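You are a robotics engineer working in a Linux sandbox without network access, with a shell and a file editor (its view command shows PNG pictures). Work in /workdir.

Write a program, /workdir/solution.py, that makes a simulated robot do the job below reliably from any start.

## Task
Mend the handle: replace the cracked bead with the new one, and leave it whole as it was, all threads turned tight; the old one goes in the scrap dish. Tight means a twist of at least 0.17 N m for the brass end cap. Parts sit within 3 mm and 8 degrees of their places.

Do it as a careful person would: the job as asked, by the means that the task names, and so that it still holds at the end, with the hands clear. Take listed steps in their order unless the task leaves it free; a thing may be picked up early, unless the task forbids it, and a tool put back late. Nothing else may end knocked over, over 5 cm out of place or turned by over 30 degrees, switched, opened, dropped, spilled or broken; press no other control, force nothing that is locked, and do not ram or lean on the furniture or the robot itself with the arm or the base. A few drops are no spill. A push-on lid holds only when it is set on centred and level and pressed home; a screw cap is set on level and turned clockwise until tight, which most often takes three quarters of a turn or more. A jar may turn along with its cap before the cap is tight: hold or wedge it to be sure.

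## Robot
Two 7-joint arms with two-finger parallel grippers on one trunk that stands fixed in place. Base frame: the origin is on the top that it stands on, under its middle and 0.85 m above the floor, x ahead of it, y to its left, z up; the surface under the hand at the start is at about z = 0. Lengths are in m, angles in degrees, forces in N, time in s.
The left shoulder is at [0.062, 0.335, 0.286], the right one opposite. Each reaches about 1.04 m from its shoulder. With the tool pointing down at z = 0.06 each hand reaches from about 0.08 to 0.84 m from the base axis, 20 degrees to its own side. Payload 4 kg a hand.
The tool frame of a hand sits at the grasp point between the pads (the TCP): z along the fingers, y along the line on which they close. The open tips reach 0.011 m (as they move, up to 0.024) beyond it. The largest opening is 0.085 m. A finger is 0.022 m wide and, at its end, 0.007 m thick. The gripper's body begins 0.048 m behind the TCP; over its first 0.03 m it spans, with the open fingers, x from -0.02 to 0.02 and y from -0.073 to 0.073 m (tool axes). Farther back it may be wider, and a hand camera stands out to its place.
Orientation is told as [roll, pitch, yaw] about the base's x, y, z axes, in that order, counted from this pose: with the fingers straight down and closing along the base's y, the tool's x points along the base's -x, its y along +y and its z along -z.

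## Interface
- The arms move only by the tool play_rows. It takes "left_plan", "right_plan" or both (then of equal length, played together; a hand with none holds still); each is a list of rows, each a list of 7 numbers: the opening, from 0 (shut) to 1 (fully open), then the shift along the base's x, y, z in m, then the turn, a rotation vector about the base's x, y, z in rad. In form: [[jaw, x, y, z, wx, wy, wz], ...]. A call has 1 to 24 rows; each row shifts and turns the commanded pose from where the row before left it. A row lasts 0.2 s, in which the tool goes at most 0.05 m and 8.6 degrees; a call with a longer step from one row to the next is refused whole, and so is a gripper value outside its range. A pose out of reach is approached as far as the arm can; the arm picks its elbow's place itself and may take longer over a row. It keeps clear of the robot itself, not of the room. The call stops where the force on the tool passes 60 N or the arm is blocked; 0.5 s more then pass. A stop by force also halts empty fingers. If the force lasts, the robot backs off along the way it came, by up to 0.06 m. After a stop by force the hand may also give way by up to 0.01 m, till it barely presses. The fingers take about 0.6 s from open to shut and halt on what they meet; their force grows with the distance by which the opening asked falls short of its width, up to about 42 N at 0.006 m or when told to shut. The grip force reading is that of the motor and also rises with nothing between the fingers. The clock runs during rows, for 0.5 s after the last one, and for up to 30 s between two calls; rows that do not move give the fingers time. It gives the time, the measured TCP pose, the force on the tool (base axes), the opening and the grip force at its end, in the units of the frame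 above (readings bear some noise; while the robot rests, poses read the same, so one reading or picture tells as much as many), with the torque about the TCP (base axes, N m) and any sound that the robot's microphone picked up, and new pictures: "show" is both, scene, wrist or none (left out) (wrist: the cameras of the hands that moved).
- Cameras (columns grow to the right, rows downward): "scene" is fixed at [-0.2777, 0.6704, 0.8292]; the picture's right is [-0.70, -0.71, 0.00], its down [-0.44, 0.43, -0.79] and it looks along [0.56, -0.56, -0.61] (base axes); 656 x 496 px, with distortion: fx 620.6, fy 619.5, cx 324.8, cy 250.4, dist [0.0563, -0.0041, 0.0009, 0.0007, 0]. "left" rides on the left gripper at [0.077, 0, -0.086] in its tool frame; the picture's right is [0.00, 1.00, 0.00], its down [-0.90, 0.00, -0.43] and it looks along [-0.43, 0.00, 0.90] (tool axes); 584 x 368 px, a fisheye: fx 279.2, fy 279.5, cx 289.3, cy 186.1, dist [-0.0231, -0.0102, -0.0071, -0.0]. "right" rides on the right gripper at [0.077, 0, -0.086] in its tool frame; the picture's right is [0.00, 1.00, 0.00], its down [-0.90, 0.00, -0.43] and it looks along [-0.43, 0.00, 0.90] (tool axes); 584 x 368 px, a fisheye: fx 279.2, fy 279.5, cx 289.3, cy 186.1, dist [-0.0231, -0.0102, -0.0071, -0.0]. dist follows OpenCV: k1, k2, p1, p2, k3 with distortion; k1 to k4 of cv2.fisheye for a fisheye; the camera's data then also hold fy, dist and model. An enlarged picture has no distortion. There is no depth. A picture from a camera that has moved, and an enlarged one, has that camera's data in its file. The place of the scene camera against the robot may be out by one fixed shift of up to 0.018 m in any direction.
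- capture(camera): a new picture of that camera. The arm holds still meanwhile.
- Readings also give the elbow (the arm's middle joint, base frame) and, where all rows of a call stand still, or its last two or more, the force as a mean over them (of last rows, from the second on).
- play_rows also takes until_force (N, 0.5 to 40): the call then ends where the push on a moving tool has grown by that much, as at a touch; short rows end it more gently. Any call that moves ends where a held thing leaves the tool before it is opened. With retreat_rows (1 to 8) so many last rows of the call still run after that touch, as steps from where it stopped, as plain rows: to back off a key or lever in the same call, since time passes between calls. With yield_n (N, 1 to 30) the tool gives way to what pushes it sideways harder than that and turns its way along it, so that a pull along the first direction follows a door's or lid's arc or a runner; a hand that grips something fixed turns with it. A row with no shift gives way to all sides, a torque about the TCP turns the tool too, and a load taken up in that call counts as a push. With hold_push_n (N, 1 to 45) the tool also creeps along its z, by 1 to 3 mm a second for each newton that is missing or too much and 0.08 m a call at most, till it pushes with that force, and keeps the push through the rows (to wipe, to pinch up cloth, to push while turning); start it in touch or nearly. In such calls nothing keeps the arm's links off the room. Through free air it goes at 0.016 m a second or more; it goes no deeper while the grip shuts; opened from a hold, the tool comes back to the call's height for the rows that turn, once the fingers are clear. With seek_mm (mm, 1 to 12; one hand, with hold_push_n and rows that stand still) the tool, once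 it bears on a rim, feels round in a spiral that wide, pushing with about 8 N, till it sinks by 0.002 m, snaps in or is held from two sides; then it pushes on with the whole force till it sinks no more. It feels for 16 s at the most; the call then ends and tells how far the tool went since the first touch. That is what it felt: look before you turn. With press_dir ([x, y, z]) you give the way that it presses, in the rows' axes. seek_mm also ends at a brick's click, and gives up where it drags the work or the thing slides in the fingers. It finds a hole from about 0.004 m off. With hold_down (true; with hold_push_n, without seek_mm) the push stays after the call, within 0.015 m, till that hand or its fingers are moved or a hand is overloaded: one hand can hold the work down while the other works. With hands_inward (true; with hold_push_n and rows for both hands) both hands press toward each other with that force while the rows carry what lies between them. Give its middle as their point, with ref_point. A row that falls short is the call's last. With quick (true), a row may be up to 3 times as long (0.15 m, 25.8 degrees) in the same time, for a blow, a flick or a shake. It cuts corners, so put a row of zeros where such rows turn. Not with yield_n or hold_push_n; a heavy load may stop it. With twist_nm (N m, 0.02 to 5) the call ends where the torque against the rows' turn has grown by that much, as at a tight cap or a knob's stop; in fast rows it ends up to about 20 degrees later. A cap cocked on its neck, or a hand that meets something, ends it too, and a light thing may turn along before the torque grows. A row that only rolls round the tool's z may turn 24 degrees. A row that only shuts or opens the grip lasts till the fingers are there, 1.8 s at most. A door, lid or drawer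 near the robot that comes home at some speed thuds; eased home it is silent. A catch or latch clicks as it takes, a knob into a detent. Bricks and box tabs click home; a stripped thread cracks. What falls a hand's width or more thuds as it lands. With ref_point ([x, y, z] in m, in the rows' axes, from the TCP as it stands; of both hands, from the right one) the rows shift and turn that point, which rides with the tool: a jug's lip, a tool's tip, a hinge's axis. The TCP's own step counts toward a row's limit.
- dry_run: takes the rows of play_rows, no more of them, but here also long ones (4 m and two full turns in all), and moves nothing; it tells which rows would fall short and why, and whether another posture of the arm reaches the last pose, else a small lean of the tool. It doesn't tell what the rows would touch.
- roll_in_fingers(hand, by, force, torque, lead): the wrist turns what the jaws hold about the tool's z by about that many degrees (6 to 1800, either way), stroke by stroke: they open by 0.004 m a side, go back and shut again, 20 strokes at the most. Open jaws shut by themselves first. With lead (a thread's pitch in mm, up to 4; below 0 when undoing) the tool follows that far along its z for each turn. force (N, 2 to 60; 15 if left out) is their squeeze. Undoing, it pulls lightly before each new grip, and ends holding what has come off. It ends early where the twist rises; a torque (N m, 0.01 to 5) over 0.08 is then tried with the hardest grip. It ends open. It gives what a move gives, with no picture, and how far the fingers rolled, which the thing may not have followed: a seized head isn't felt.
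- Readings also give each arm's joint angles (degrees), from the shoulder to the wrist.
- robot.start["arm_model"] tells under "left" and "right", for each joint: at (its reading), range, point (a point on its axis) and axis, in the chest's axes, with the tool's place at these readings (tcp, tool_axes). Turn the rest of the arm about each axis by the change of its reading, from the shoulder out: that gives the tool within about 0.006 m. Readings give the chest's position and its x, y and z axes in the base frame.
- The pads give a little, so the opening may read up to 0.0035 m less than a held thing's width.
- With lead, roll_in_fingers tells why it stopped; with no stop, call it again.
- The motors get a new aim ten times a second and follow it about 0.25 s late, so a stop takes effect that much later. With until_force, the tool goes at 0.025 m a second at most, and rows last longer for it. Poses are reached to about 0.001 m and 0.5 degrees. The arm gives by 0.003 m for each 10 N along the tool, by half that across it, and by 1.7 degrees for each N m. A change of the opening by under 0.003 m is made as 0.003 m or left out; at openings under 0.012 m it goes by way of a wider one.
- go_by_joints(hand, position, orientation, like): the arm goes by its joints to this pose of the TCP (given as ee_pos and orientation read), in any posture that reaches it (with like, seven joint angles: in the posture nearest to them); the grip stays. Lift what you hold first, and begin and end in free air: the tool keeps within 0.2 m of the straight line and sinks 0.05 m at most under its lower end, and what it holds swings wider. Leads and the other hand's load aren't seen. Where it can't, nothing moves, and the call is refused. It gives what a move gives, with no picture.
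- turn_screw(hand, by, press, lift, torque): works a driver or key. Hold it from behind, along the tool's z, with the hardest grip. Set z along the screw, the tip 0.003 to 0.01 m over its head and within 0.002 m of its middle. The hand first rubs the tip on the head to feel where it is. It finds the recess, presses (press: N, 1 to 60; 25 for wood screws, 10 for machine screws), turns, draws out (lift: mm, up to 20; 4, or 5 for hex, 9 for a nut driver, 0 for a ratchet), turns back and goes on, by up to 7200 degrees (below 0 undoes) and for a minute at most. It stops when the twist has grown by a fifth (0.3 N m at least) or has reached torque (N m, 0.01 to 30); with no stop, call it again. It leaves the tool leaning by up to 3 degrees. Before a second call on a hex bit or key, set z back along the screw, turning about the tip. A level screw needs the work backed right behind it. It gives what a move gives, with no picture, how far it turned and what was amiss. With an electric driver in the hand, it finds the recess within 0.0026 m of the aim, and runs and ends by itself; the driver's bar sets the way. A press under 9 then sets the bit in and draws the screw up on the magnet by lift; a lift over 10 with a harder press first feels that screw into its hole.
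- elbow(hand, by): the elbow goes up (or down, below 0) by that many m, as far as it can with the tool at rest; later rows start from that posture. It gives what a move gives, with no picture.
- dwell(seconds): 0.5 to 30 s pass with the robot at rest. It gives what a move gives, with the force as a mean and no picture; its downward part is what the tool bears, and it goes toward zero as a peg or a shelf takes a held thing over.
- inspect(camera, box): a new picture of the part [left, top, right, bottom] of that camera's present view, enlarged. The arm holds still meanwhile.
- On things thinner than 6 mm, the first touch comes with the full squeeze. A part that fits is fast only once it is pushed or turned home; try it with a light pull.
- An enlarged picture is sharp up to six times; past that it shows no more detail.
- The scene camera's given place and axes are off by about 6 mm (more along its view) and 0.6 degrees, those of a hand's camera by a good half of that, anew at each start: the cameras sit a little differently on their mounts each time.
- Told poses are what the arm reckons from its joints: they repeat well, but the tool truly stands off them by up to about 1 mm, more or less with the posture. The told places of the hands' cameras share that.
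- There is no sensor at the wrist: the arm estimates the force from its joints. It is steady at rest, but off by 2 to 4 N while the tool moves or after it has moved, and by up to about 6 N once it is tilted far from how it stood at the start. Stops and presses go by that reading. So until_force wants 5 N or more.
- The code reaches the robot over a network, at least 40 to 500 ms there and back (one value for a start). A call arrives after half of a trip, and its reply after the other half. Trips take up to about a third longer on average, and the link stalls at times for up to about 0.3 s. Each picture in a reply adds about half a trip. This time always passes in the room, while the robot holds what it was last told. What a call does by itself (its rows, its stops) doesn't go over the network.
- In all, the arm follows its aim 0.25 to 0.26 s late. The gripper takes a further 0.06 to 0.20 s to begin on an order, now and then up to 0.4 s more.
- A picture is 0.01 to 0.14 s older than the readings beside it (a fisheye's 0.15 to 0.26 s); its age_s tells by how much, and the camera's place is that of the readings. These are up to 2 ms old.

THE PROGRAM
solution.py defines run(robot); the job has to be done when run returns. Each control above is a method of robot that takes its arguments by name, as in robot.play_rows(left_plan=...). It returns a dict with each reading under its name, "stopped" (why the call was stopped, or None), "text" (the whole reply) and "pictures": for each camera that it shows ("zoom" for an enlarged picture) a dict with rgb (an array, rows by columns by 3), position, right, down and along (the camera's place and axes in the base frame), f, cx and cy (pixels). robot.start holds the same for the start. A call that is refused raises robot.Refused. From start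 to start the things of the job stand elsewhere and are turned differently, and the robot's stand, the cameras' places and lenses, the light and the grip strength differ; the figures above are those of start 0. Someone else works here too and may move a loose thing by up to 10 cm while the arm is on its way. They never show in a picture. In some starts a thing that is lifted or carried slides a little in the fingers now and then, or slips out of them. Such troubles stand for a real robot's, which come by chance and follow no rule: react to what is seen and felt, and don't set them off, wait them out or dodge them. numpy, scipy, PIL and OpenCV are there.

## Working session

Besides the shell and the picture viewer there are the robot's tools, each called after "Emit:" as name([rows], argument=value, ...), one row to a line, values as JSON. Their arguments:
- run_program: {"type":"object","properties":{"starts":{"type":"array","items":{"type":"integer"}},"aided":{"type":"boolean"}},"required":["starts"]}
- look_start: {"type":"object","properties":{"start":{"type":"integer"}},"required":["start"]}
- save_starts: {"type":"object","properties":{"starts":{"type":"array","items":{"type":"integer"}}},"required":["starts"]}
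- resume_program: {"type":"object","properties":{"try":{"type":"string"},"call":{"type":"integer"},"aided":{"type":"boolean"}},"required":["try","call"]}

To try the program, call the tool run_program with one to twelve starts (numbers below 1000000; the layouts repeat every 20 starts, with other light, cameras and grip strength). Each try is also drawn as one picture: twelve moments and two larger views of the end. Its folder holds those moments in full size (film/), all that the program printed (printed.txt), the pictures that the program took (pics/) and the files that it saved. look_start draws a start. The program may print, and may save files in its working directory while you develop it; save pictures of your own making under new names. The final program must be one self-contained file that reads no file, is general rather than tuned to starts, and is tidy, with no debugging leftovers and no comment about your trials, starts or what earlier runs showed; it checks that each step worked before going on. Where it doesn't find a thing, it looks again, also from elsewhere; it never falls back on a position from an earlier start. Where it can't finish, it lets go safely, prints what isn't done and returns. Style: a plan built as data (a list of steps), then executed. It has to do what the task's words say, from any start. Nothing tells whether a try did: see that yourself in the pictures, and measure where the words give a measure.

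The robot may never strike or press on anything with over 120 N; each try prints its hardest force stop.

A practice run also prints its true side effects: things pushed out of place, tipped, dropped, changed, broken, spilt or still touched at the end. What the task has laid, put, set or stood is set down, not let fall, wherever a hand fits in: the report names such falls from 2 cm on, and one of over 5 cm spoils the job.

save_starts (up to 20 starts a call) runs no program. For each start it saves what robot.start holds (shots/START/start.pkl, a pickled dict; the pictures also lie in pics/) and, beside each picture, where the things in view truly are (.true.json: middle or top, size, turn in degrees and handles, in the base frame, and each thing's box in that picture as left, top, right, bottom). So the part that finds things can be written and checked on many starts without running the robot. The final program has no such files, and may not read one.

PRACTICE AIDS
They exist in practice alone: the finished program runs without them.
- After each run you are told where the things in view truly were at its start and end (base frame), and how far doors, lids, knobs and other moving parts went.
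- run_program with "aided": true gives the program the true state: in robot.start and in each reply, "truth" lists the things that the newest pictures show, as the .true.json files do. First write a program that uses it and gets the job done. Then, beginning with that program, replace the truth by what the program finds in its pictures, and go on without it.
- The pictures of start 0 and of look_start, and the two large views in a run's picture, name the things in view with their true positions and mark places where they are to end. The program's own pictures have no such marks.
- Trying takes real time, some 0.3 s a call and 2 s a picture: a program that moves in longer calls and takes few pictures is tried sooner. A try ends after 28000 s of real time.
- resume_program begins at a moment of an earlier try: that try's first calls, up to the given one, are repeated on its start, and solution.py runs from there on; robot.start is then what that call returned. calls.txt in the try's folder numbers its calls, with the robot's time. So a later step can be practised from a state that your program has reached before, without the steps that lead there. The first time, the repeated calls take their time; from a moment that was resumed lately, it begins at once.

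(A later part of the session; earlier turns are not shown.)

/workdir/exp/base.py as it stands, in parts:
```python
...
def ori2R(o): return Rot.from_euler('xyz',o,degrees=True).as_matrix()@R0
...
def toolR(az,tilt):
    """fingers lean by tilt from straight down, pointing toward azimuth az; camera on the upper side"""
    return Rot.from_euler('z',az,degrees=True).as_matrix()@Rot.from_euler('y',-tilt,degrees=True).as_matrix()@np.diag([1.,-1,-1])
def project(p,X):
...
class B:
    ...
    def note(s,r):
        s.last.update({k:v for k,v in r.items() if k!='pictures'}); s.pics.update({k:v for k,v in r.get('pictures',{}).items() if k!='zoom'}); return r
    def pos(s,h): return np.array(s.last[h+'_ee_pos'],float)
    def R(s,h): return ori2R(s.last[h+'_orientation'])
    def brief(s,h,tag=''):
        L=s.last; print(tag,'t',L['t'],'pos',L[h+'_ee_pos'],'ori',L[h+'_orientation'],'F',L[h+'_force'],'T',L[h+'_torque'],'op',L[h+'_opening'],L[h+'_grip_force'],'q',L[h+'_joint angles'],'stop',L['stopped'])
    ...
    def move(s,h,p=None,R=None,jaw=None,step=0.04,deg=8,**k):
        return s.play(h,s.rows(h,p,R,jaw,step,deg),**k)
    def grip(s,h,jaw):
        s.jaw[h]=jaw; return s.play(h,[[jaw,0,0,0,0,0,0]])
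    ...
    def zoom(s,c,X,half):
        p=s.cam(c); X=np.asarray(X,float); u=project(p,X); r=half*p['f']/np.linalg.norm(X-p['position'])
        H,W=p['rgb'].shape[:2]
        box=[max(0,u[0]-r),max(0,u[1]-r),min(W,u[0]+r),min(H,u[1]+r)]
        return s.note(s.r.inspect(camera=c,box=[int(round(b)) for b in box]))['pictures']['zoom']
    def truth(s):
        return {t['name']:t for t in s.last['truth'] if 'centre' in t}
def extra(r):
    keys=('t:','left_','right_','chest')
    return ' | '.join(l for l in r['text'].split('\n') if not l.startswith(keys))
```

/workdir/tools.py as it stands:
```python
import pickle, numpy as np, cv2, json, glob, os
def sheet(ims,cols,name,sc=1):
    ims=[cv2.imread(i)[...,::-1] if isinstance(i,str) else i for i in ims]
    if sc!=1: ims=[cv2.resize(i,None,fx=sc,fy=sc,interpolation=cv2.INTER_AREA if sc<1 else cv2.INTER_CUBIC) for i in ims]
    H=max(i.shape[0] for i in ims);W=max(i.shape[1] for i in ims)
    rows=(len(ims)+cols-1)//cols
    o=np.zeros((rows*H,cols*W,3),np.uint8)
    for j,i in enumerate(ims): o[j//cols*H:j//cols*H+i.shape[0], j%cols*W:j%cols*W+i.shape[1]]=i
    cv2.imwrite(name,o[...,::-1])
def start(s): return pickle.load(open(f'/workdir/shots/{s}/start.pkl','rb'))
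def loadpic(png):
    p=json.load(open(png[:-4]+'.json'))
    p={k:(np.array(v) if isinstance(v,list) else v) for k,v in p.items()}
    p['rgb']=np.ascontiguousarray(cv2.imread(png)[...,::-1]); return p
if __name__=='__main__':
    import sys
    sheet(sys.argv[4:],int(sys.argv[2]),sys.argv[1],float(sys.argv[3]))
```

View /workdir/view/a.png

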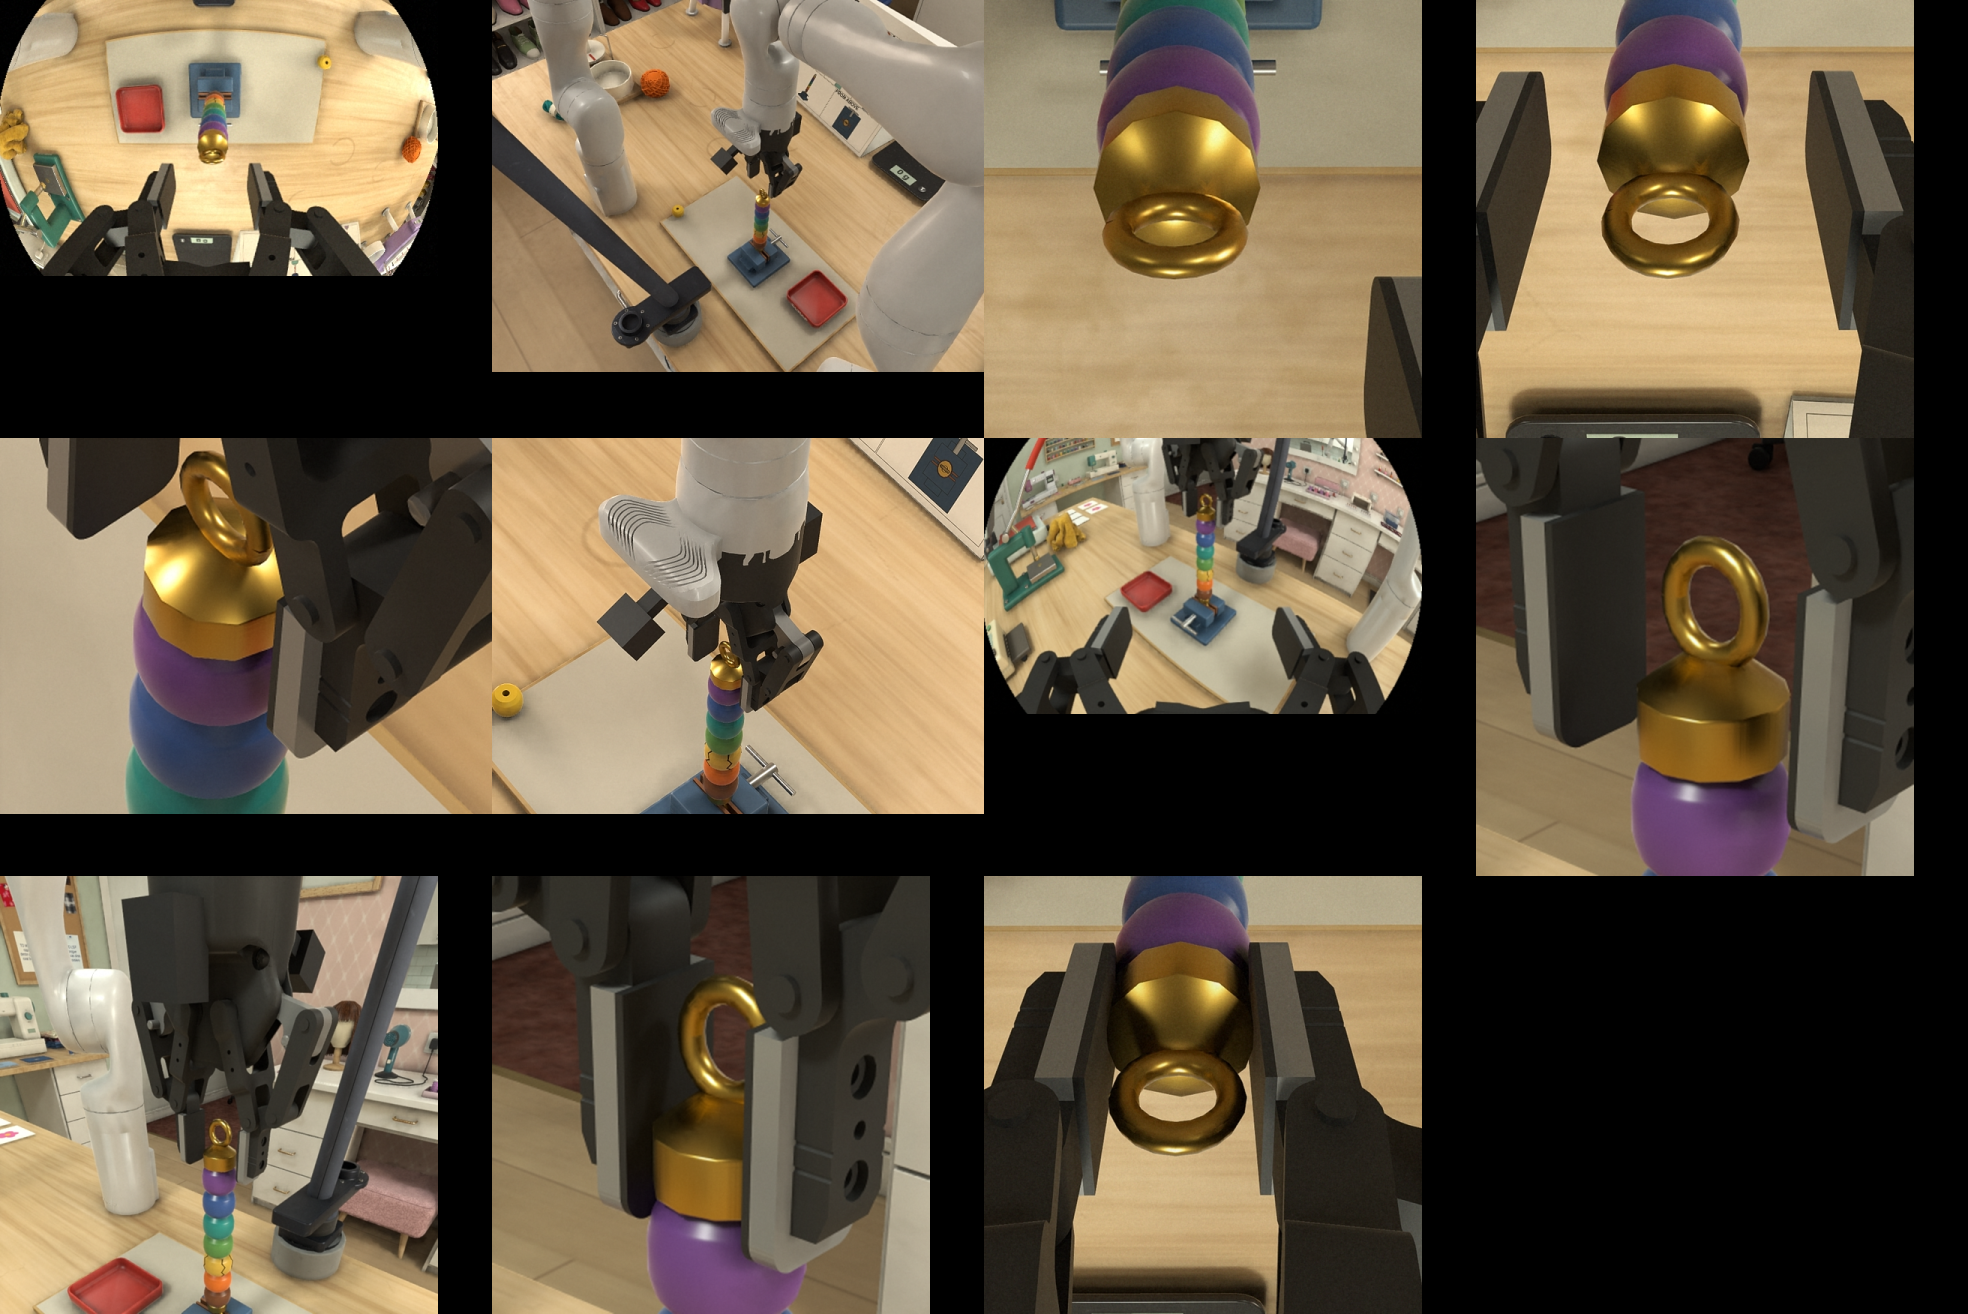

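```bash
cd /workdir; cat > exp/e2.py <<'EOF'
def run(robot):
    b=B(robot); T=b.truth(); c=np.array(T['brass end cap']['centre'])
    h='right'
    def tr(*ns):
        b.note(robot.capture(camera='left'))
        T=b.truth()
        for n in ns: print('   ',n,{k:T[n][k] for k in('centre','yaw','tilt','foot_top_z')} if n in T else None)
    b.move('left',[0.40,0.30,0.35])
    b.move(h,[0.3,-0.05,0.40],toolR(180,0))
    b.move(h,[c[0],c[1],0.29],toolR(180,0),jaw=0.45)
    b.move(h,[c[0],c[1],0.242],toolR(180,0)); b.move(h,[c[0],c[1],0.242],toolR(180,0)); b.brief(h)
    r=b.move('left',[0.36,0.12,0.24],toolR(-140,75))
    for i in range(6):
        r=b.note(robot.roll_in_fingers(hand=h,by=-360,force=40,lead=-1.0)); b.brief(h); print(extra(r), [k for k in r if not k.startswith(('left','right'))])
        tr('brass end cap')
        b.zoom('left',c,0.03)
        if r[h+'_opening']<0.027: break
EOF
cat exp/base.py exp/e2.py > solution.py
```

```text
(no output)
```

Emit:
run_program(starts=[2], aided=true)

```text
start 2: the program ran to its end; ended at 187 s after 21 calls; force stops 0; side effects: handle end is still touched; picture: runs/004_start2/film.png
truly, at the start (base frame, m): brown bead middle [0.208, 0.0, 0.081], turned -90.0 degrees; orange bead middle [0.208, 0.0, 0.102], turned -90.0 degrees; new bead middle [0.143, 0.201, 0.02], turned -39.0 degrees; green bead middle [0.208, 0.0, 0.144], turned -90.0 degrees; teal bead middle [0.208, 0.0, 0.165], turned -90.0 degrees; blue bead middle [0.208, 0.0, 0.186], turned -90.0 degrees; purple bead middle [0.208, 0.0, 0.207], turned -90.0 degrees; brass end cap middle [0.208, 0.0, 0.235], turned -90.0 degrees; cracked bead middle [0.208, 0.0, 0.123], turned -90.0 degrees; scrap dish top [0.238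, -0.14, 0.013], turned -90.0 degrees; label printer power switch middle [0.64, -0.21, 0.073], turned to -7.0 degrees (shut -7.0, open 7.0); eyelet press lever middle [0.395, -0.48, 0.299], turned to -0.0 degrees (shut 0.0, open 50.0); parcel scale tare button middle [0.614, -0.095, 0.019], slid to -0.0 (shut 0.0, open 0.002); label printer print button middle [0.64, -0.305, 0.07], slid to -0.0 (shut 0.0, open 0.002); scrap dish middle [0.238, -0.14, 0.019], turned -90.0 degrees; label printer lid middle [0.716, -0.26, 0.095], turned to -0.0 degrees (shut 0.0, open 100.0)
truly, at the end (base frame, m): brown bead middle [0.208, 0.0, 0.081], turned -90.0 degrees; orange bead middle [0.208, 0.0, 0.102], turned -90.0 degrees; new bead middle [0.143, 0.201, 0.02], turned -39.0 degrees; green bead middle [0.208, 0.0, 0.144], turned -90.0 degrees; teal bead middle [0.208, 0.0, 0.165], turned -90.0 degrees; blue bead middle [0.208, 0.0, 0.186], turned -90.0 degrees; purple bead middle [0.208, 0.0, 0.207], turned -89.0 degrees; brass end cap middle [0.208, 0.0, 0.243], turned 19.0 degrees; cracked bead middle [0.208, 0.0, 0.123], turned -90.0 degrees; scrap dish top [0.238, -0.14, 0.013], turned -90.0 degrees; handle vice middle [0.212, 0.0, 0.119], turned -90.0 degrees; mending board middle [0.208, 0.0, 0.005], turned -90.0 degrees; scrap dish middle [0.238, -0.14, 0.019], turned -90.0 degrees; bag handle leaflet middle [0.7, 0.268, 0.133], turned -94.0 degrees; parcel scale tare button middle [0.614, -0.095, 0.019], slid to -0.0 (shut 0.0, open 0.002); work table second drawer middle [0.125, 0.145, -0.146], slid to 0.0 (shut 0.0, open 0.296)
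truly, parts that move: label printer power switch turns from -7 (shut) to 7 (open) degrees: -7 at the start, -7 to -7 on the way, -7 at the end; eyelet press lever turns from 0 (shut) to 50 (open) degrees: -0 at the start, -0 to -0 on the way, -0 at the end; parcel scale tare button slides from 0 (shut) to 2 (open) mm: -0 at the start, -0 to -0 on the way, -0 at the end; label printer print button slides from 0 (shut) to 2 (open) mm: -0 at the start, -0 to -0 on the way, -0 at the end; label printer lid turns from 0 (shut) to 100 (open) degrees: -0 at the start, -0 to -0 on the way, -0 at the end; work table second drawer slides from 0 (shut) to 296 (open) mm: 0 at the start, 0 to 0 on the way, 0 at the end
 t 7.9 pos [0.2085, -0.0007, 0.2418] ori [0.1, 0.1, -0.1] F [-0.1, -1.3, 0.7] T [0.2, 0.0, -0.21] op 0.0384 0.0 q [30.9, 16.1, -43.3, 105.4, 12.2, 63.3, 101.3] stop None
 t 52.3 pos [0.2081, -0.0001, 0.243] ori [0.2, 0.2, -0.1] F [-1.3, -0.9, -0.4] T [0.05, -0.13, -0.32] op 0.038 0.0 q [18.2, 22.4, -63.4, 104.9, 21.7, 66.0, 91.1] stop None
fingers rolled: -360.0 | strokes: 4 ['stopped', 'text', 't', 'chest position', 'chest axes', 'fingers rolled', 'strokes', 'truth', 'pictures']
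    brass end cap {'centre': [0.208, 0.0, 0.235], 'yaw': -90.0, 'tilt': 0, 'foot_top_z': [0.219, 0.252]}
 t 94.0 pos [0.2078, -0.0002, 0.2436] ori [-0.1, 0.4, 0.0] F [-0.9, -0.8, 0.0] T [0.17, -0.02, -0.14] op 0.038 0.0 q [18.7, 22.4, -62.8, 104.5, 21.3, 66.5, 91.4] stop None
fingers rolled: -360.0 | strokes: 4 ['stopped', 'text', 't', 'chest position', 'chest axes', 'fingers rolled', 'strokes', 'truth', 'pictures']
    brass end cap {'centre': [0.208, 0.0, 0.236], 'yaw': -90.0, 'tilt': 0, 'foot_top_z': [0.219, 0.253]}
 t 135.6 pos [0.208, -0.0002, 0.2439] ori [-0.4, 0.7, 0.4] F [-0.4, -1.8, 0.7] T [0.36, -0.06, -0.32] op 0.038 0.1 q [18.5, 23.1, -63.4, 104.1, 21.6, 67.2, 91.5] stop None
fingers rolled: -360.0 | strokes: 4 ['stopped', 'text', 't', 'chest position', 'chest axes', 'fingers rolled', 'strokes', 'truth', 'pictures']
    brass end cap {'centre': [0.208, 0.0, 0.237], 'yaw': -91.0, 'tilt': 0, 'foot_top_z': [0.22, 0.254]}
 t 177.4 pos [0.2084, 0.0002, 0.2442] ori [-1.1, 0.5, 0.6] F [-0.3, 0.0, 0.6] T [-0.03, 0.05, -0.23] op 0.038 0.1 q [19.4, 23.5, -63.2, 103.5, 22.2, 68.2, 90.9] stop None
fingers rolled: -360.0 | strokes: 4 ['stopped', 'text', 't', 'chest position', 'chest axes', 'fingers rolled', 'strokes', 'truth', 'pictures']
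    brass end cap {'centre': [0.208, 0.0, 0.238], 'yaw': -91.0, 'tilt': 0, 'foot_top_z': [0.221, 0.255]}
 t 186.5 pos [0.2082, -0.0001, 0.2499] ori [0.8, 0.9, 110.8] F [-1.2, -1.1, -1.0] T [0.18, -0.17, -0.26] op 0.0248 34.7 q [14.1, 49.2, -98.5, 102.8, 47.6, 88.7, 171.6] stop it has come off its thread and is still held
fingers rolled: -110.0 | strokes: 2 | stopped: it has come off its thread and is still held ['stopped', 'text', 't', 'chest position', 'chest axes', 'fingers rolled', 'strokes', 'truth', 'pictures']
    brass end cap {'centre': [0.208, 0.0, 0.243], 'yaw': 19.0, 'tilt': 2, 'foot_top_z': [0.226, 0.26]}
```

```bash
cd /workdir
cat runs/004_start2/calls.txt | tail -5
python3 - <<'EOF'
import sys; sys.path.insert(0,'exp')
from base import *; from tools import *
ims=[]
for s in (0,2,16,19,17,3):
    p=start(s)['pictures']['scene']; im=p['rgb'].copy()
    sc=1
    def line(P,col):
        u=project(p,np.array(P,float))
        cv2.polylines(im,[np.int32(np.round(u*16))],False,col,1,cv2.LINE_AA,4)
    a=np.linspace(0,2*np.pi,40)
    for z in (0,0.04): line(np.c_[0.048*np.cos(a),0.048*np.sin(a),z+0*a],(255,0,0))
    line([[0.06,0.027,0.1],[0.06,-0.027,0.1],[-0.1,-0.027,0.1],[-0.1,0.027,0.1],[0.06,0.027,0.1]],(0,255,0))
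    line([[0,0,0.1],[-0.2,0,0.7]],(255,255,0))
    for y in(.33,-.33): line(np.c_[0.06+0.046*np.cos(a),y+0.046*np.sin(a),0*a],(255,0,0))
    ims.append(im)
sheet(ims,3,'view/a.png')
EOF
```

```text
17 177.6 s capture
18 178.0 s inspect
19 186.5 s roll_in_fingers
20 186.7 s capture
21 187.1 s inspect
```

View /workdir/view/a.png

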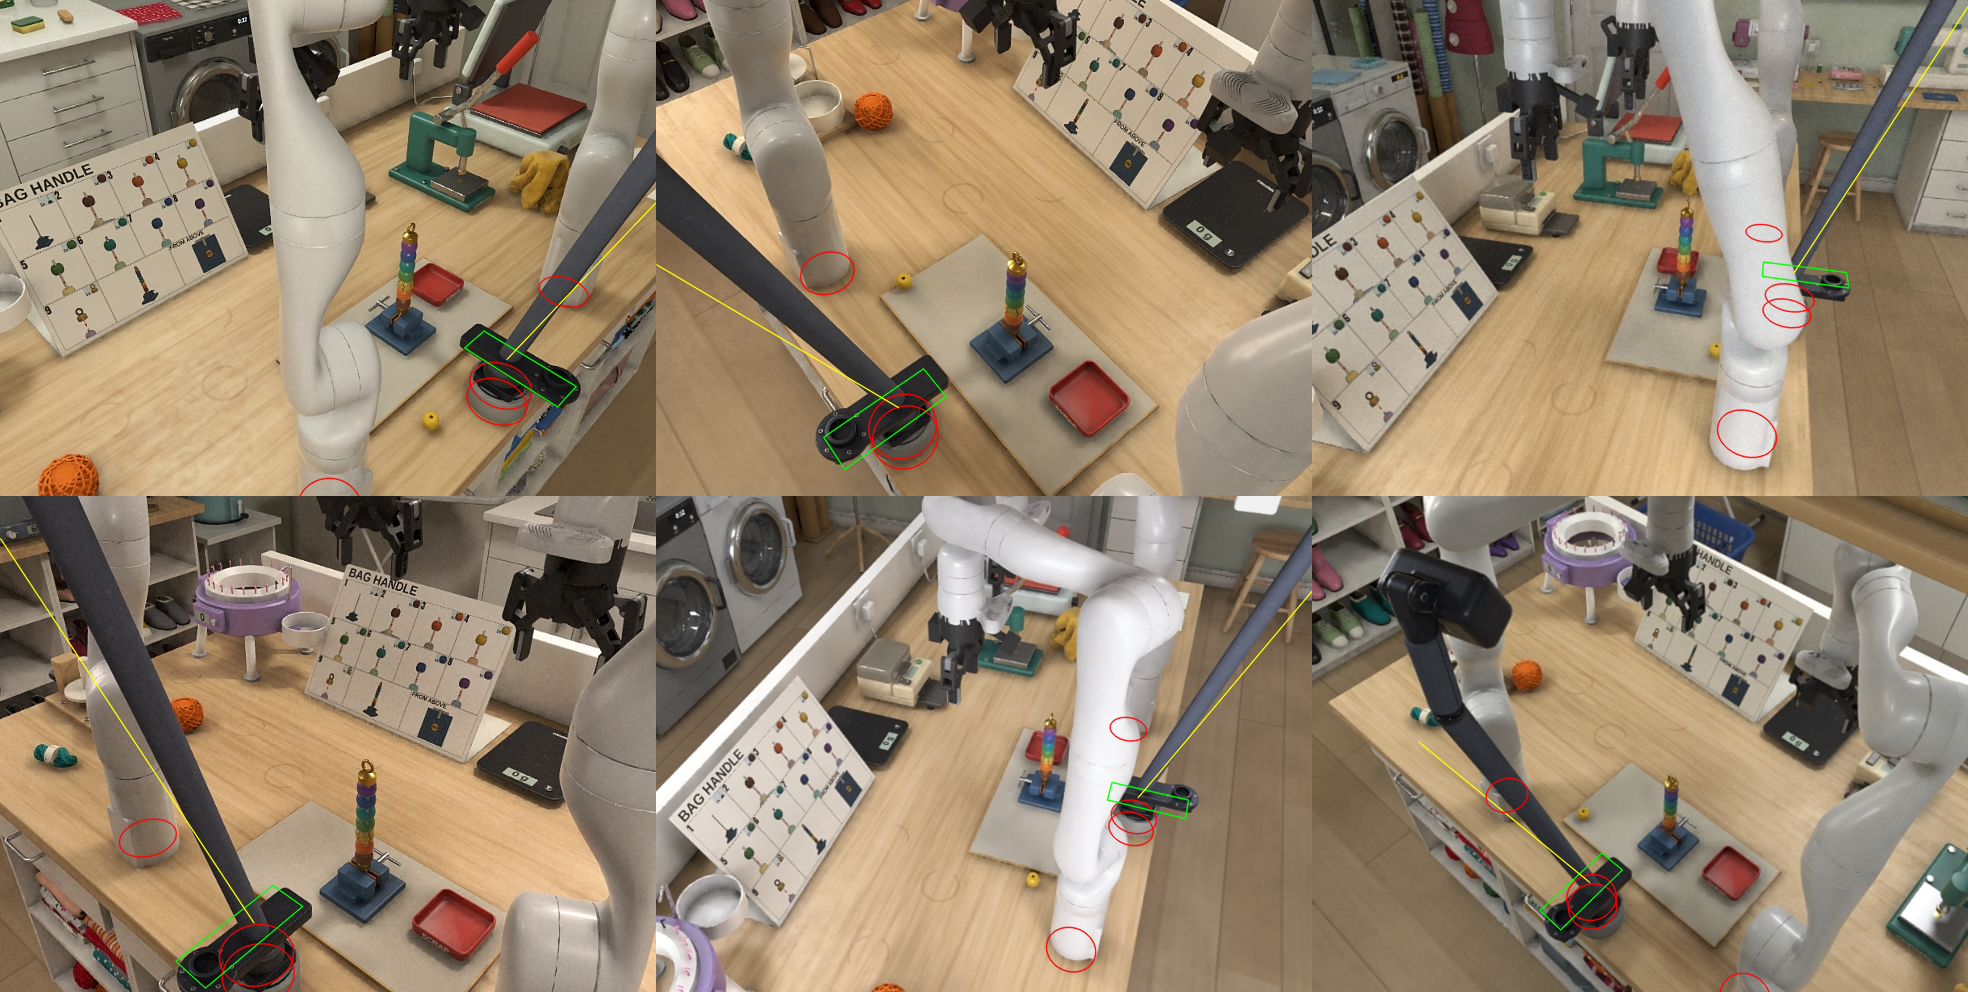

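```bash
cd /workdir; cat > exp/e3.py <<'EOF'
def run(robot):
    b=B(robot); c=np.array([0.208,0,0.]); Z=np.array([0,0,1.])
    b.note(robot.capture(camera='left')); robot.start.update(b.last); robot.start['pictures']=dict(b.pics)
    def tr(*ns):
        b.note(robot.capture(camera='left'))
        T=b.truth()
        for n in ns: print('   ',n,[T[n][k] for k in('centre','yaw','tilt','foot_top_z')] if n in T else None)
    h='right'; b.jaw[h]=0
    b.move(h,b.pos(h)+0.03*Z,step=0.01); b.brief(h)
    b.zoom('left',c+0.235*Z,0.03)
    b.move(h,[0.29,-0.07,0.28],toolR(180,0)); b.move(h,[0.29,-0.07,0.05],toolR(180,0))
    r=b.move(h,[0.29,-0.07,0.028],until_force=6); b.brief(h); print(extra(r))
    b.grip(h,0.45); b.move(h,[0.29,-0.07,0.2]); b.move(h,[0.3,-0.3,0.35])
    h='left'; R=toolR(-140,62); off=R@np.array([-0.005,0,0.013])
    b.move(h,c+0.26*Z-off,R,jaw=0.55); b.brief(h)
    b.zoom(h,c+0.229*Z,0.02)
    b.move(h,c+0.207*Z-off,R); b.move(h,c+0.207*Z-off,R); b.brief(h)
    b.zoom(h,c+0.21*Z,0.025)
    b.grip(h,0); b.brief(h)
    b.zoom(h,c+0.21*Z,0.025)
    r=b.move(h,c+0.26*Z-off,R,step=0.015); b.brief(h); print(extra(r))
    b.zoom(h,b.pos(h)+off,0.025)
    tr('purple bead')
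    r=b.move(h,c+0.25*Z-off+R[:,1]*0.0+np.array([0.02,0.017,0]),R); b.zoom(h,c+0.229*Z,0.035)
    P=np.array([0.28,0.15,0.0195])
    b.move(h,P+0.24*Z-off,R); b.move(h,P+0.01*Z-off,R); b.brief(h)
    r=b.move(h,P-0.004*Z-off,R,until_force=6); b.brief(h); print(extra(r))
    b.zoom('scene',P,0.06)
    b.grip(h,0.55); b.move(h,b.pos(h)+0.04*Z); b.zoom(h,P,0.025)
    tr('purple bead','brass end cap')
EOF
cat exp/base.py exp/e3.py > solution.py
```

```text
(no output)
```

Emit:
resume_program(try="004_start2", call=21, aided=true)

```text
start 2: the program crashed; ended at 218 s after 24 calls; force stops 0; side effects: handle board is still touched; bead purple is still touched; picture: runs/005_start2/film.png
truly, at the start (base frame, m): brown bead middle [0.208, 0.0, 0.081], turned -90.0 degrees; orange bead middle [0.208, 0.0, 0.102], turned -90.0 degrees; new bead middle [0.143, 0.201, 0.02], turned -39.0 degrees; green bead middle [0.208, 0.0, 0.144], turned -90.0 degrees; teal bead middle [0.208, 0.0, 0.165], turned -90.0 degrees; blue bead middle [0.208, 0.0, 0.186], turned -90.0 degrees; purple bead middle [0.208, 0.0, 0.207], turned -90.0 degrees; brass end cap middle [0.208, 0.0, 0.235], turned -90.0 degrees; cracked bead middle [0.208, 0.0, 0.123], turned -90.0 degrees; scrap dish top [0.238, -0.14, 0.013], turned -90.0 degrees; label printer power switch middle [0.64, -0.21, 0.073], turned to -7.0 degrees (shut -7.0, open 7.0); eyelet press lever middle [0.395, -0.48, 0.299], turned to -0.0 degrees (shut 0.0, open 50.0); parcel scale tare button middle [0.614, -0.095, 0.019], slid to -0.0 (shut 0.0, open 0.002); label printer print button middle [0.64, -0.305, 0.07], slid to -0.0 (shut 0.0, open 0.002); scrap dish middle [0.238, -0.14, 0.019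], turned -90.0 degrees; label printer lid middle [0.716, -0.26, 0.095], turned to -0.0 degrees (shut 0.0, open 100.0)
truly, at the end (base frame, m): brown bead middle [0.208, 0.0, 0.081], turned -90.0 degrees; orange bead middle [0.208, 0.0, 0.102], turned -90.0 degrees; new bead middle [0.143, 0.201, 0.019], turned -39.0 degrees; green bead middle [0.208, 0.0, 0.144], turned -90.0 degrees; teal bead middle [0.208, 0.0, 0.165], turned -90.0 degrees; blue bead middle [0.208, 0.0, 0.186], turned -90.0 degrees; purple bead middle [0.279, 0.149, 0.02], turned -90.0 degrees; brass end cap middle [0.291, -0.07, 0.026], turned -92.0 degrees; cracked bead middle [0.208, 0.0, 0.123], turned -90.0 degrees; scrap dish top [0.237, -0.142, 0.013], turned -90.0 degrees; handle vice middle [0.212, 0.0, 0.119], turned -90.0 degrees; mending board middle [0.208, 0.0, 0.004], turned -90.0 degrees; eyelet press lever middle [0.395, -0.48, 0.299], turned to -0.0 degrees (shut 0.0, open 50.0); work table second drawer middle [0.125, 0.145, -0.146], slid to 0.0 (shut 0.0, open 0.296); scrap dish middle [0.237, -0.142, 0.019], turned -90.0 degrees; eyelet press ram middle [0.42, -0.48, 0.109], slid to -0.0 (shut 0.0, open 0.022)
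truly, parts that move: label printer power switch turns from -7 (shut) to 7 (open) degrees: -7 at the start, -7 to -7 on the way, -7 at the end; eyelet press lever turns from 0 (shut) to 50 (open) degrees: -0 at the start, -0 to -0 on the way, -0 at the end; parcel scale tare button slides from 0 (shut) to 2 (open) mm: -0 at the start, -0 to -0 on the way, -0 at the end; label printer print button slides from 0 (shut) to 2 (open) mm: -0 at the start, -0 to -0 on the way, -0 at the end; label printer lid turns from 0 (shut) to 100 (open) degrees: -0 at the start, -0 to -0 on the way, -0 at the end; work table second drawer slides from 0 (shut) to 296 (open) mm: 0 at the start, 0 to 0 on the way, 0 at the end; eyelet press ram slides from 0 (shut) to 22 (open) mm: -0 at the start, -0 to -0 on the way, -0 at the end
as was asked; the commanded pose now lies on the row's line, as far along as the tool got
right joints allow a turn about the tool's z of: [360.0, -120.0] | stopped in row 1 (right hand): the force on the tool changed by as much as was asked; the commanded pose now lies on the row's line, as far along as the tool got
 t 204.0 pos [0.2146, 0.0058, 0.271] ori [0.1, 61.9, 39.8] F [0.3, 0.3, -4.2] T [-0.4, 0.4, 0.07] op 0.0471 0.2 q [11.6, 28.6, -14.5, 112.6, -48.1, 79.2, 141.3] stop None
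 t 207.2 pos [0.2156, 0.0073, 0.2175] ori [0.2, 61.7, 40.5] F [-1.3, -0.6, -3.2] T [-0.31, 0.21, 0.23] op 0.0471 0.1 q [11.4, 34.9, -14.5, 115.7, -48.5, 72.2, 147.7] stop None
 t 209.0 pos [0.2155, 0.0064, 0.2177] ori [0.1, 61.5, 40.4] F [-0.7, 0.0, -3.7] T [-0.35, 0.27, 0.07] op 0.0269 35.2 q [11.6, 34.8, -14.5, 115.6, -48.5, 72.1, 147.6] stop None
 t 210.9 pos [0.2152, 0.0063, 0.2699] ori [-0.2, 62.0, 39.6] F [-2.7, 0.5, -3.3] T [-0.36, 0.1, 0.24] op 0.0269 35.0 q [10.6, 28.8, -15.7, 112.7, -47.8, 78.7, 141.2] stop None
left joints allow a turn about the tool's z of: [170.0, -330.0]
    purple bead [[0.207, -0.001, 0.26], -90.0, 0, [0.249, 0.27]]
 t 216.7 pos [0.2866, 0.1547, 0.0401] ori [-0.2, 61.8, 39.7] F [-1.7, -0.7, -3.1] T [-0.24, 0.03, 0.05] op 0.0269 34.8 q [-11.1, 62.4, -15.9, 106.3, -25.7, 65.1, 159.6] stop None
 t 218.3 pos [0.2876, 0.1561, 0.0299] ori [-0.1, 61.8, 39.8] F [-1.5, -0.8, -2.5] T [-0.24, 0.15, 0.23] op 0.0269 34.9 q [-12.3, 64.1, -17.5, 105.6, -23.9, 63.9, 158.4] stop stopped in row 1 (left hand): the force on the tool changed by as much as was asked; the commanded pose now lies on the row's line, as far along as the tool got
left joints allow a turn about the tool's z of: [100.0, -360.0] | stopped in row 1 (left hand): the force on the tool changed by as much as was asked; the commanded pose now lies on the row's line, as far along as the tool got
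Traceback (most recent call last):
  File "solution.py", line 97, in run
    b.zoom('scene',P,0.06)
    ~~~~~~^^^^^^^^^^^^^^^^
  File "solution.py", line 61, in zoom
    p=s.cam(c); X=np.asarray(X,float); u=project(p,X); r=half*p['f']/np.linalg.norm(X-p['position'])
  File "solution.py", line 48, in cam
    if c=='scene': return s.pics[c]
                          ~~~~~~^^^
KeyError: 'scene'
```

```bash
cd /workdir; head -3 runs/005_start2/printed.txt | cut -c1-300; ls runs/005_start2/pics/*.png | xargs -n1 basename | tr '\n' ' '; python3 tools.py view/a.png 3 1 $(ls runs/005_start2/pics/*zoom.png | tail -6)
```

```text
 t 189.0 pos [0.208, -0.0007, 0.2798] ori [0.8, 0.9, 110.8] F [0.5, -1.5, -0.6] T [0.26, 0.19, -0.44] op 0.0248 34.9 q [14.5, 49.7, -103.2, 99.0, 47.2, 94.8, 170.9] stop None
 t 196.8 pos [0.2901, -0.0698, 0.0329] ori [0.0, 0.0, 0.2] F [-1.1, 0.5, 0.5] T [-0.09, -0.15, -0.15] op 0.0248 34.6 q [13.0, 47.2, -52.0, 123.7, 61.4, 41.2, 72.0] stop stopped in row 1 (right hand): the force on the tool changed by as much as was asked; the commanded pose now lies on the row's line
right joints allow a turn about the tool's z of: [360.0, -120.0] | stopped in row 1 (right hand): the force on the tool changed by as much as was asked; the commanded pose now lies on the row's line, as far along as the tool got
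029_zoom.png 030_left.png 032_zoom.png 041_zoom.png 045_zoom.png 047_zoom.png 049_zoom.png 050_left.png 052_zoom.png 
```

View /workdir/view/a.png

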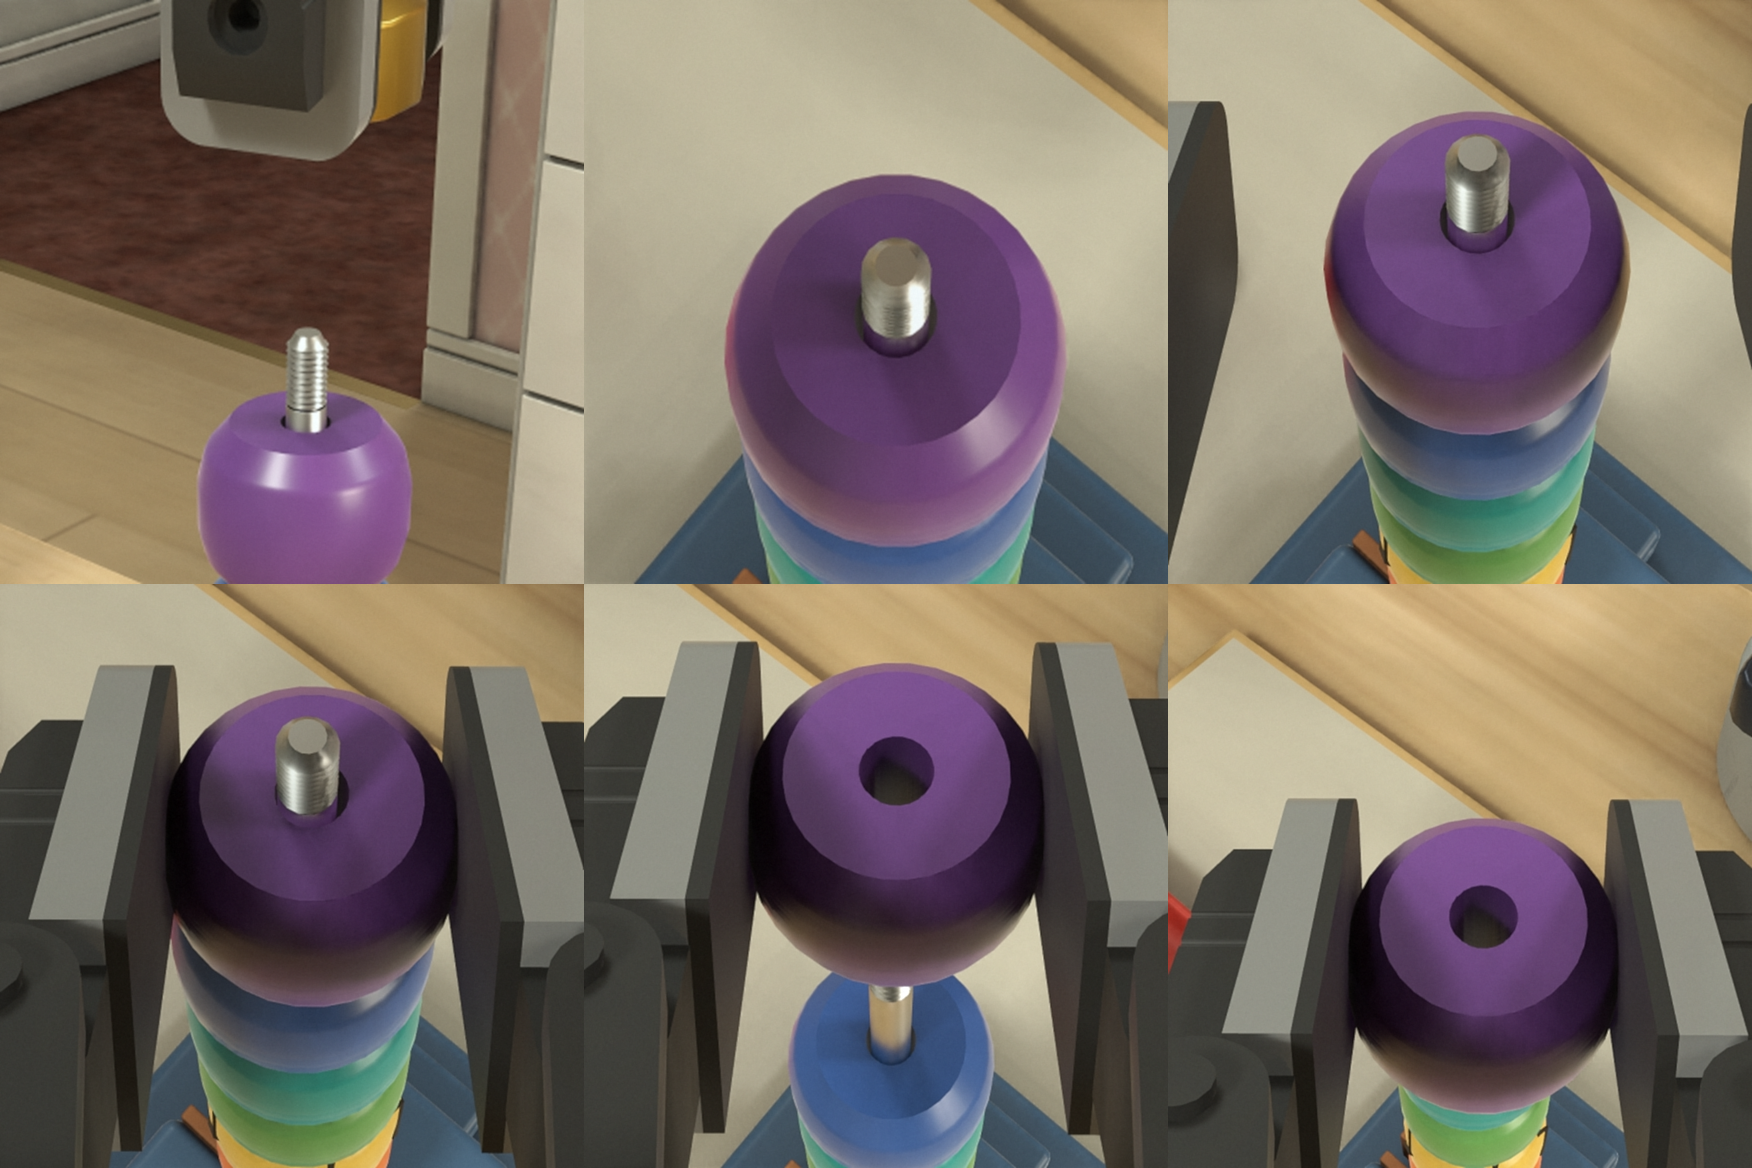

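```bash
cd /workdir
python3 - <<'EOF'
import sys; sys.path.insert(0,'exp')
from base import *; from tools import *
np.set_printoptions(precision=4,suppress=True)
for s in range(0,20,3):
    d=start(s)
    for h in('left','right'):
        p=d['pictures'][h]; R=ori2R(d[h+'_orientation']); t=np.array(d[h+'_ee_pos'])
        print(s,h,R.T@(p['position']-t),R.T@p['along'],p['f'],p['cx'],p['cy'],p['dist'])
EOF
cat > exp/e4.py <<'EOF'
import pickle
def run(robot):
    b=B(robot)
    P=np.array([0.42,-0.1,0.25])
    b.move('right',P,toolR(180,0),jaw=0.5)
    b.move('left',[0.42,0.15,0.30],toolR(-90,90))
    out=[]
    for az in(180,90,-90):
        b.move('right',P,toolR(az,0),deg=8); b.move('right',P,toolR(az,0))
        z=b.zoom('left',P+[0,0,0.1],0.14); out.append((z,b.pos('right'),b.R('right')))
        if az==90: b.move('right',P,toolR(180,0))
    pickle.dump(out,open('hand.pkl','wb'))
    for rows in ([[1,-0.25,0,0,0,0,0],[1,-0.1,-0.1,-0.25,0,0,0]],[[1,0.8,0,0,0,0,0]],[[1,0,0.05,0,0,0,0]],[[1,0,0,0,0,0,3.1],[1,0,0,0,0,0,3.1]]):
        r=robot.dry_run(left_plan=rows); print({k:v for k,v in r.items() if not k.startswith(('left_','right_','chest','truth'))})
EOF
cat exp/base.py exp/e4.py > solution.py
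```

```text
0 left [ 0.0763 -0.0008 -0.0856] [-0.4301  0.0014  0.9027] 279.2 289.3 186.1 [-0.0231 -0.0102 -0.0071 -0.    ]
0 right [ 0.0767  0.0003 -0.0858] [-0.4307  0.0016  0.9025] 279.2 289.3 186.1 [-0.0231 -0.0102 -0.0071 -0.    ]
3 left [ 0.0757 -0.0003 -0.0859] [-0.4288 -0.0011  0.9035] 279.2 289.3 186.1 [-0.0231 -0.0102 -0.0071 -0.    ]
3 right [ 0.077   0.0003 -0.086 ] [-0.4292  0.0005  0.9032] 279.2 289.3 186.1 [-0.0231 -0.0102 -0.0071 -0.    ]
6 left [ 0.0765  0.0009 -0.0859] [-0.4286  0.0005  0.9035] 279.2 289.3 186.1 [-0.0231 -0.0102 -0.0071 -0.    ]
6 right [ 0.077  -0.0006 -0.0861] [-0.4293  0.0007  0.9031] 279.2 289.3 186.1 [-0.0231 -0.0102 -0.0071 -0.    ]
9 left [ 0.0766  0.0007 -0.0857] [-0.4311 -0.0006  0.9023] 279.2 289.3 186.1 [-0.0231 -0.0102 -0.0071 -0.    ]
9 right [ 0.0769 -0.0004 -0.0861] [-0.4312 -0.0014  0.9023] 279.2 289.3 186.1 [-0.0231 -0.0102 -0.0071 -0.    ]
12 left [ 0.0773 -0.0008 -0.0862] [-0.4315 -0.0002  0.9021] 279.2 289.3 186.1 [-0.0231 -0.0102 -0.0071 -0.    ]
12 right [ 0.0766  0.0002 -0.0864] [-0.4323 -0.0006  0.9017] 279.2 289.3 186.1 [-0.0231 -0.0102 -0.0071 -0.    ]
15 left [ 0.0773 -0.0008 -0.0858] [-0.4302 -0.0019  0.9027] 279.2 289.3 186.1 [-0.0231 -0.0102 -0.0071 -0.    ]
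15 right [ 0.0763  0.0003 -0.0859] [-0.4309 -0.0004  0.9024] 279.2 289.3 186.1 [-0.0231 -0.0102 -0.0071 -0.    ]
18 left [ 0.0761  0.0003 -0.0859] [-0.4305 -0.0012  0.9026] 279.2 289.3 186.1 [-0.0231 -0.0102 -0.0071 -0.    ]
18 right [ 0.0774  0.     -0.0859] [-0.4309 -0.0017  0.9024] 279.2 289.3 186.1 [-0.0231 -0.0102 -0.0071 -0.    ]
```

Emit:
run_program(starts=[12])

```text
start 12: the program ran to its end; ended at 22 s after 16 calls; force stops 0; side effects: none; picture: runs/006_start12/film.png
truly, at the start (base frame, m): brown bead middle [0.208, 0.0, 0.081], turned -90.0 degrees; orange bead middle [0.208, 0.0, 0.102], turned -90.0 degrees; new bead middle [0.08, 0.044, 0.014], turned 91.0 degrees; green bead middle [0.208, 0.0, 0.144], turned -90.0 degrees; teal bead middle [0.208, 0.0, 0.165], turned -90.0 degrees; blue bead middle [0.208, 0.0, 0.186], turned -90.0 degrees; purple bead middle [0.208, 0.0, 0.207], turned -90.0 degrees; brass end cap middle [0.208, 0.0, 0.235], turned -90.0 degrees; cracked bead middle [0.208, 0.0, 0.123], turned -90.0 degrees; scrap dish top [0.238, -0.14, 0.013], turned -90.0 degrees; eyelet press lever middle [0.395, -0.48, 0.299], turned to -0.0 degrees (shut 0.0, open 50.0); handle vice middle [0.212, 0.0, 0.119], turned -90.0 degrees; mending board middle [0.208, 0.0, 0.005], turned -90.0 degrees
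truly, at the end (base frame, m): brown bead middle [0.208, 0.0, 0.081], turned -90.0 degrees; orange bead middle [0.208, 0.0, 0.102], turned -90.0 degrees; new bead middle [0.08, 0.044, 0.014], turned 91.0 degrees; green bead middle [0.208, 0.0, 0.144], turned -90.0 degrees; teal bead middle [0.208, 0.0, 0.165], turned -90.0 degrees; blue bead middle [0.208, 0.0, 0.186], turned -90.0 degrees; purple bead middle [0.208, 0.0, 0.207], turned -90.0 degrees; brass end cap middle [0.208, 0.0, 0.235], turned -90.0 degrees; cracked bead middle [0.208, 0.0, 0.123], turned -90.0 degrees; scrap dish top [0.238, -0.14, 0.013], turned -90.0 degrees; scrap dish middle [0.238, -0.14, 0.019], turned -90.0 degrees; parcel scale tare button middle [0.614, -0.095, 0.019], slid to -0.0 (shut 0.0, open 0.002); label printer power switch middle [0.64, -0.21, 0.073], turned to -7.0 degrees (shut -7.0, open 7.0); handle vice middle [0.212, 0.0, 0.119], turned -90.0 degrees; mending board middle [0.208, 0.0, 0.005], turned -90.0 degrees; label printer print button middle [0.64, -0.305, 0.07], slid to -0.0 (shut 0.0, open 0.002)
truly, parts that move: eyelet press lever turns from 0 (shut) to 50 (open) degrees: -0 at the start, -0 to -0 on the way, -0 at the end; parcel scale tare button slides from 0 (shut) to 2 (open) mm: -0 at the start, -0 to -0 on the way, -0 at the end; label printer power switch turns from -7 (shut) to 7 (open) degrees: -7 at the start, -7 to -7 on the way, -7 at the end; label printer print button slides from 0 (shut) to 2 (open) mm: -0 at the start, -0 to -0 on the way, -0 at the end
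{'stopped': None, 'text': 'left hand would fall short: row 1, 2 (row 1: joint 4, 7 at its end (1 is at the shoulder); short by 0.091 m and 0.0 degrees; no clear posture reaches the last pose from here; it does with the tool turned by [-21.0, 0.0, -21.0] degrees about the base axes)', 'left hand would fall short': 'row 1, 2 (row 1: joint 4, 7 at its end (1 is at the shoulder); short by 0.091 m and 0.0 degrees; no clear posture reaches the last pose from here; it does with the tool turned by [-21.0, 0.0, -21.0] degrees about the base axes)', 'pictures': {}}
{'stopped': None, 'text': 'left hand would fall short: row 1 (row 1: joint 4 at its end (1 is at the shoulder); short by 0.435 m and 0.0 degrees; no clear posture reaches the last pose from here)', 'left hand would fall short': 'row 1 (row 1: joint 4 at its end (1 is at the shoulder); short by 0.435 m and 0.0 degrees; no clear posture reaches the last pose from here)', 'pictures': {}}
{'stopped': None, 'text': 'every row is in reach', 'every row is in reach': '', 'pictures': {}}
{'stopped': None, 'text': 'left hand would fall short: row 1, 2 (row 1: joint 4 at its end (1 is at the shoulder); short by 0.001 m and 150.0 degrees; another posture of the arm reaches the last pose)', 'left hand would fall short': 'row 1, 2 (row 1: joint 4 at its end (1 is at the shoulder); short by 0.001 m and 150.0 degrees; another posture of the arm reaches the last pose)', 'pictures': {}}
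```

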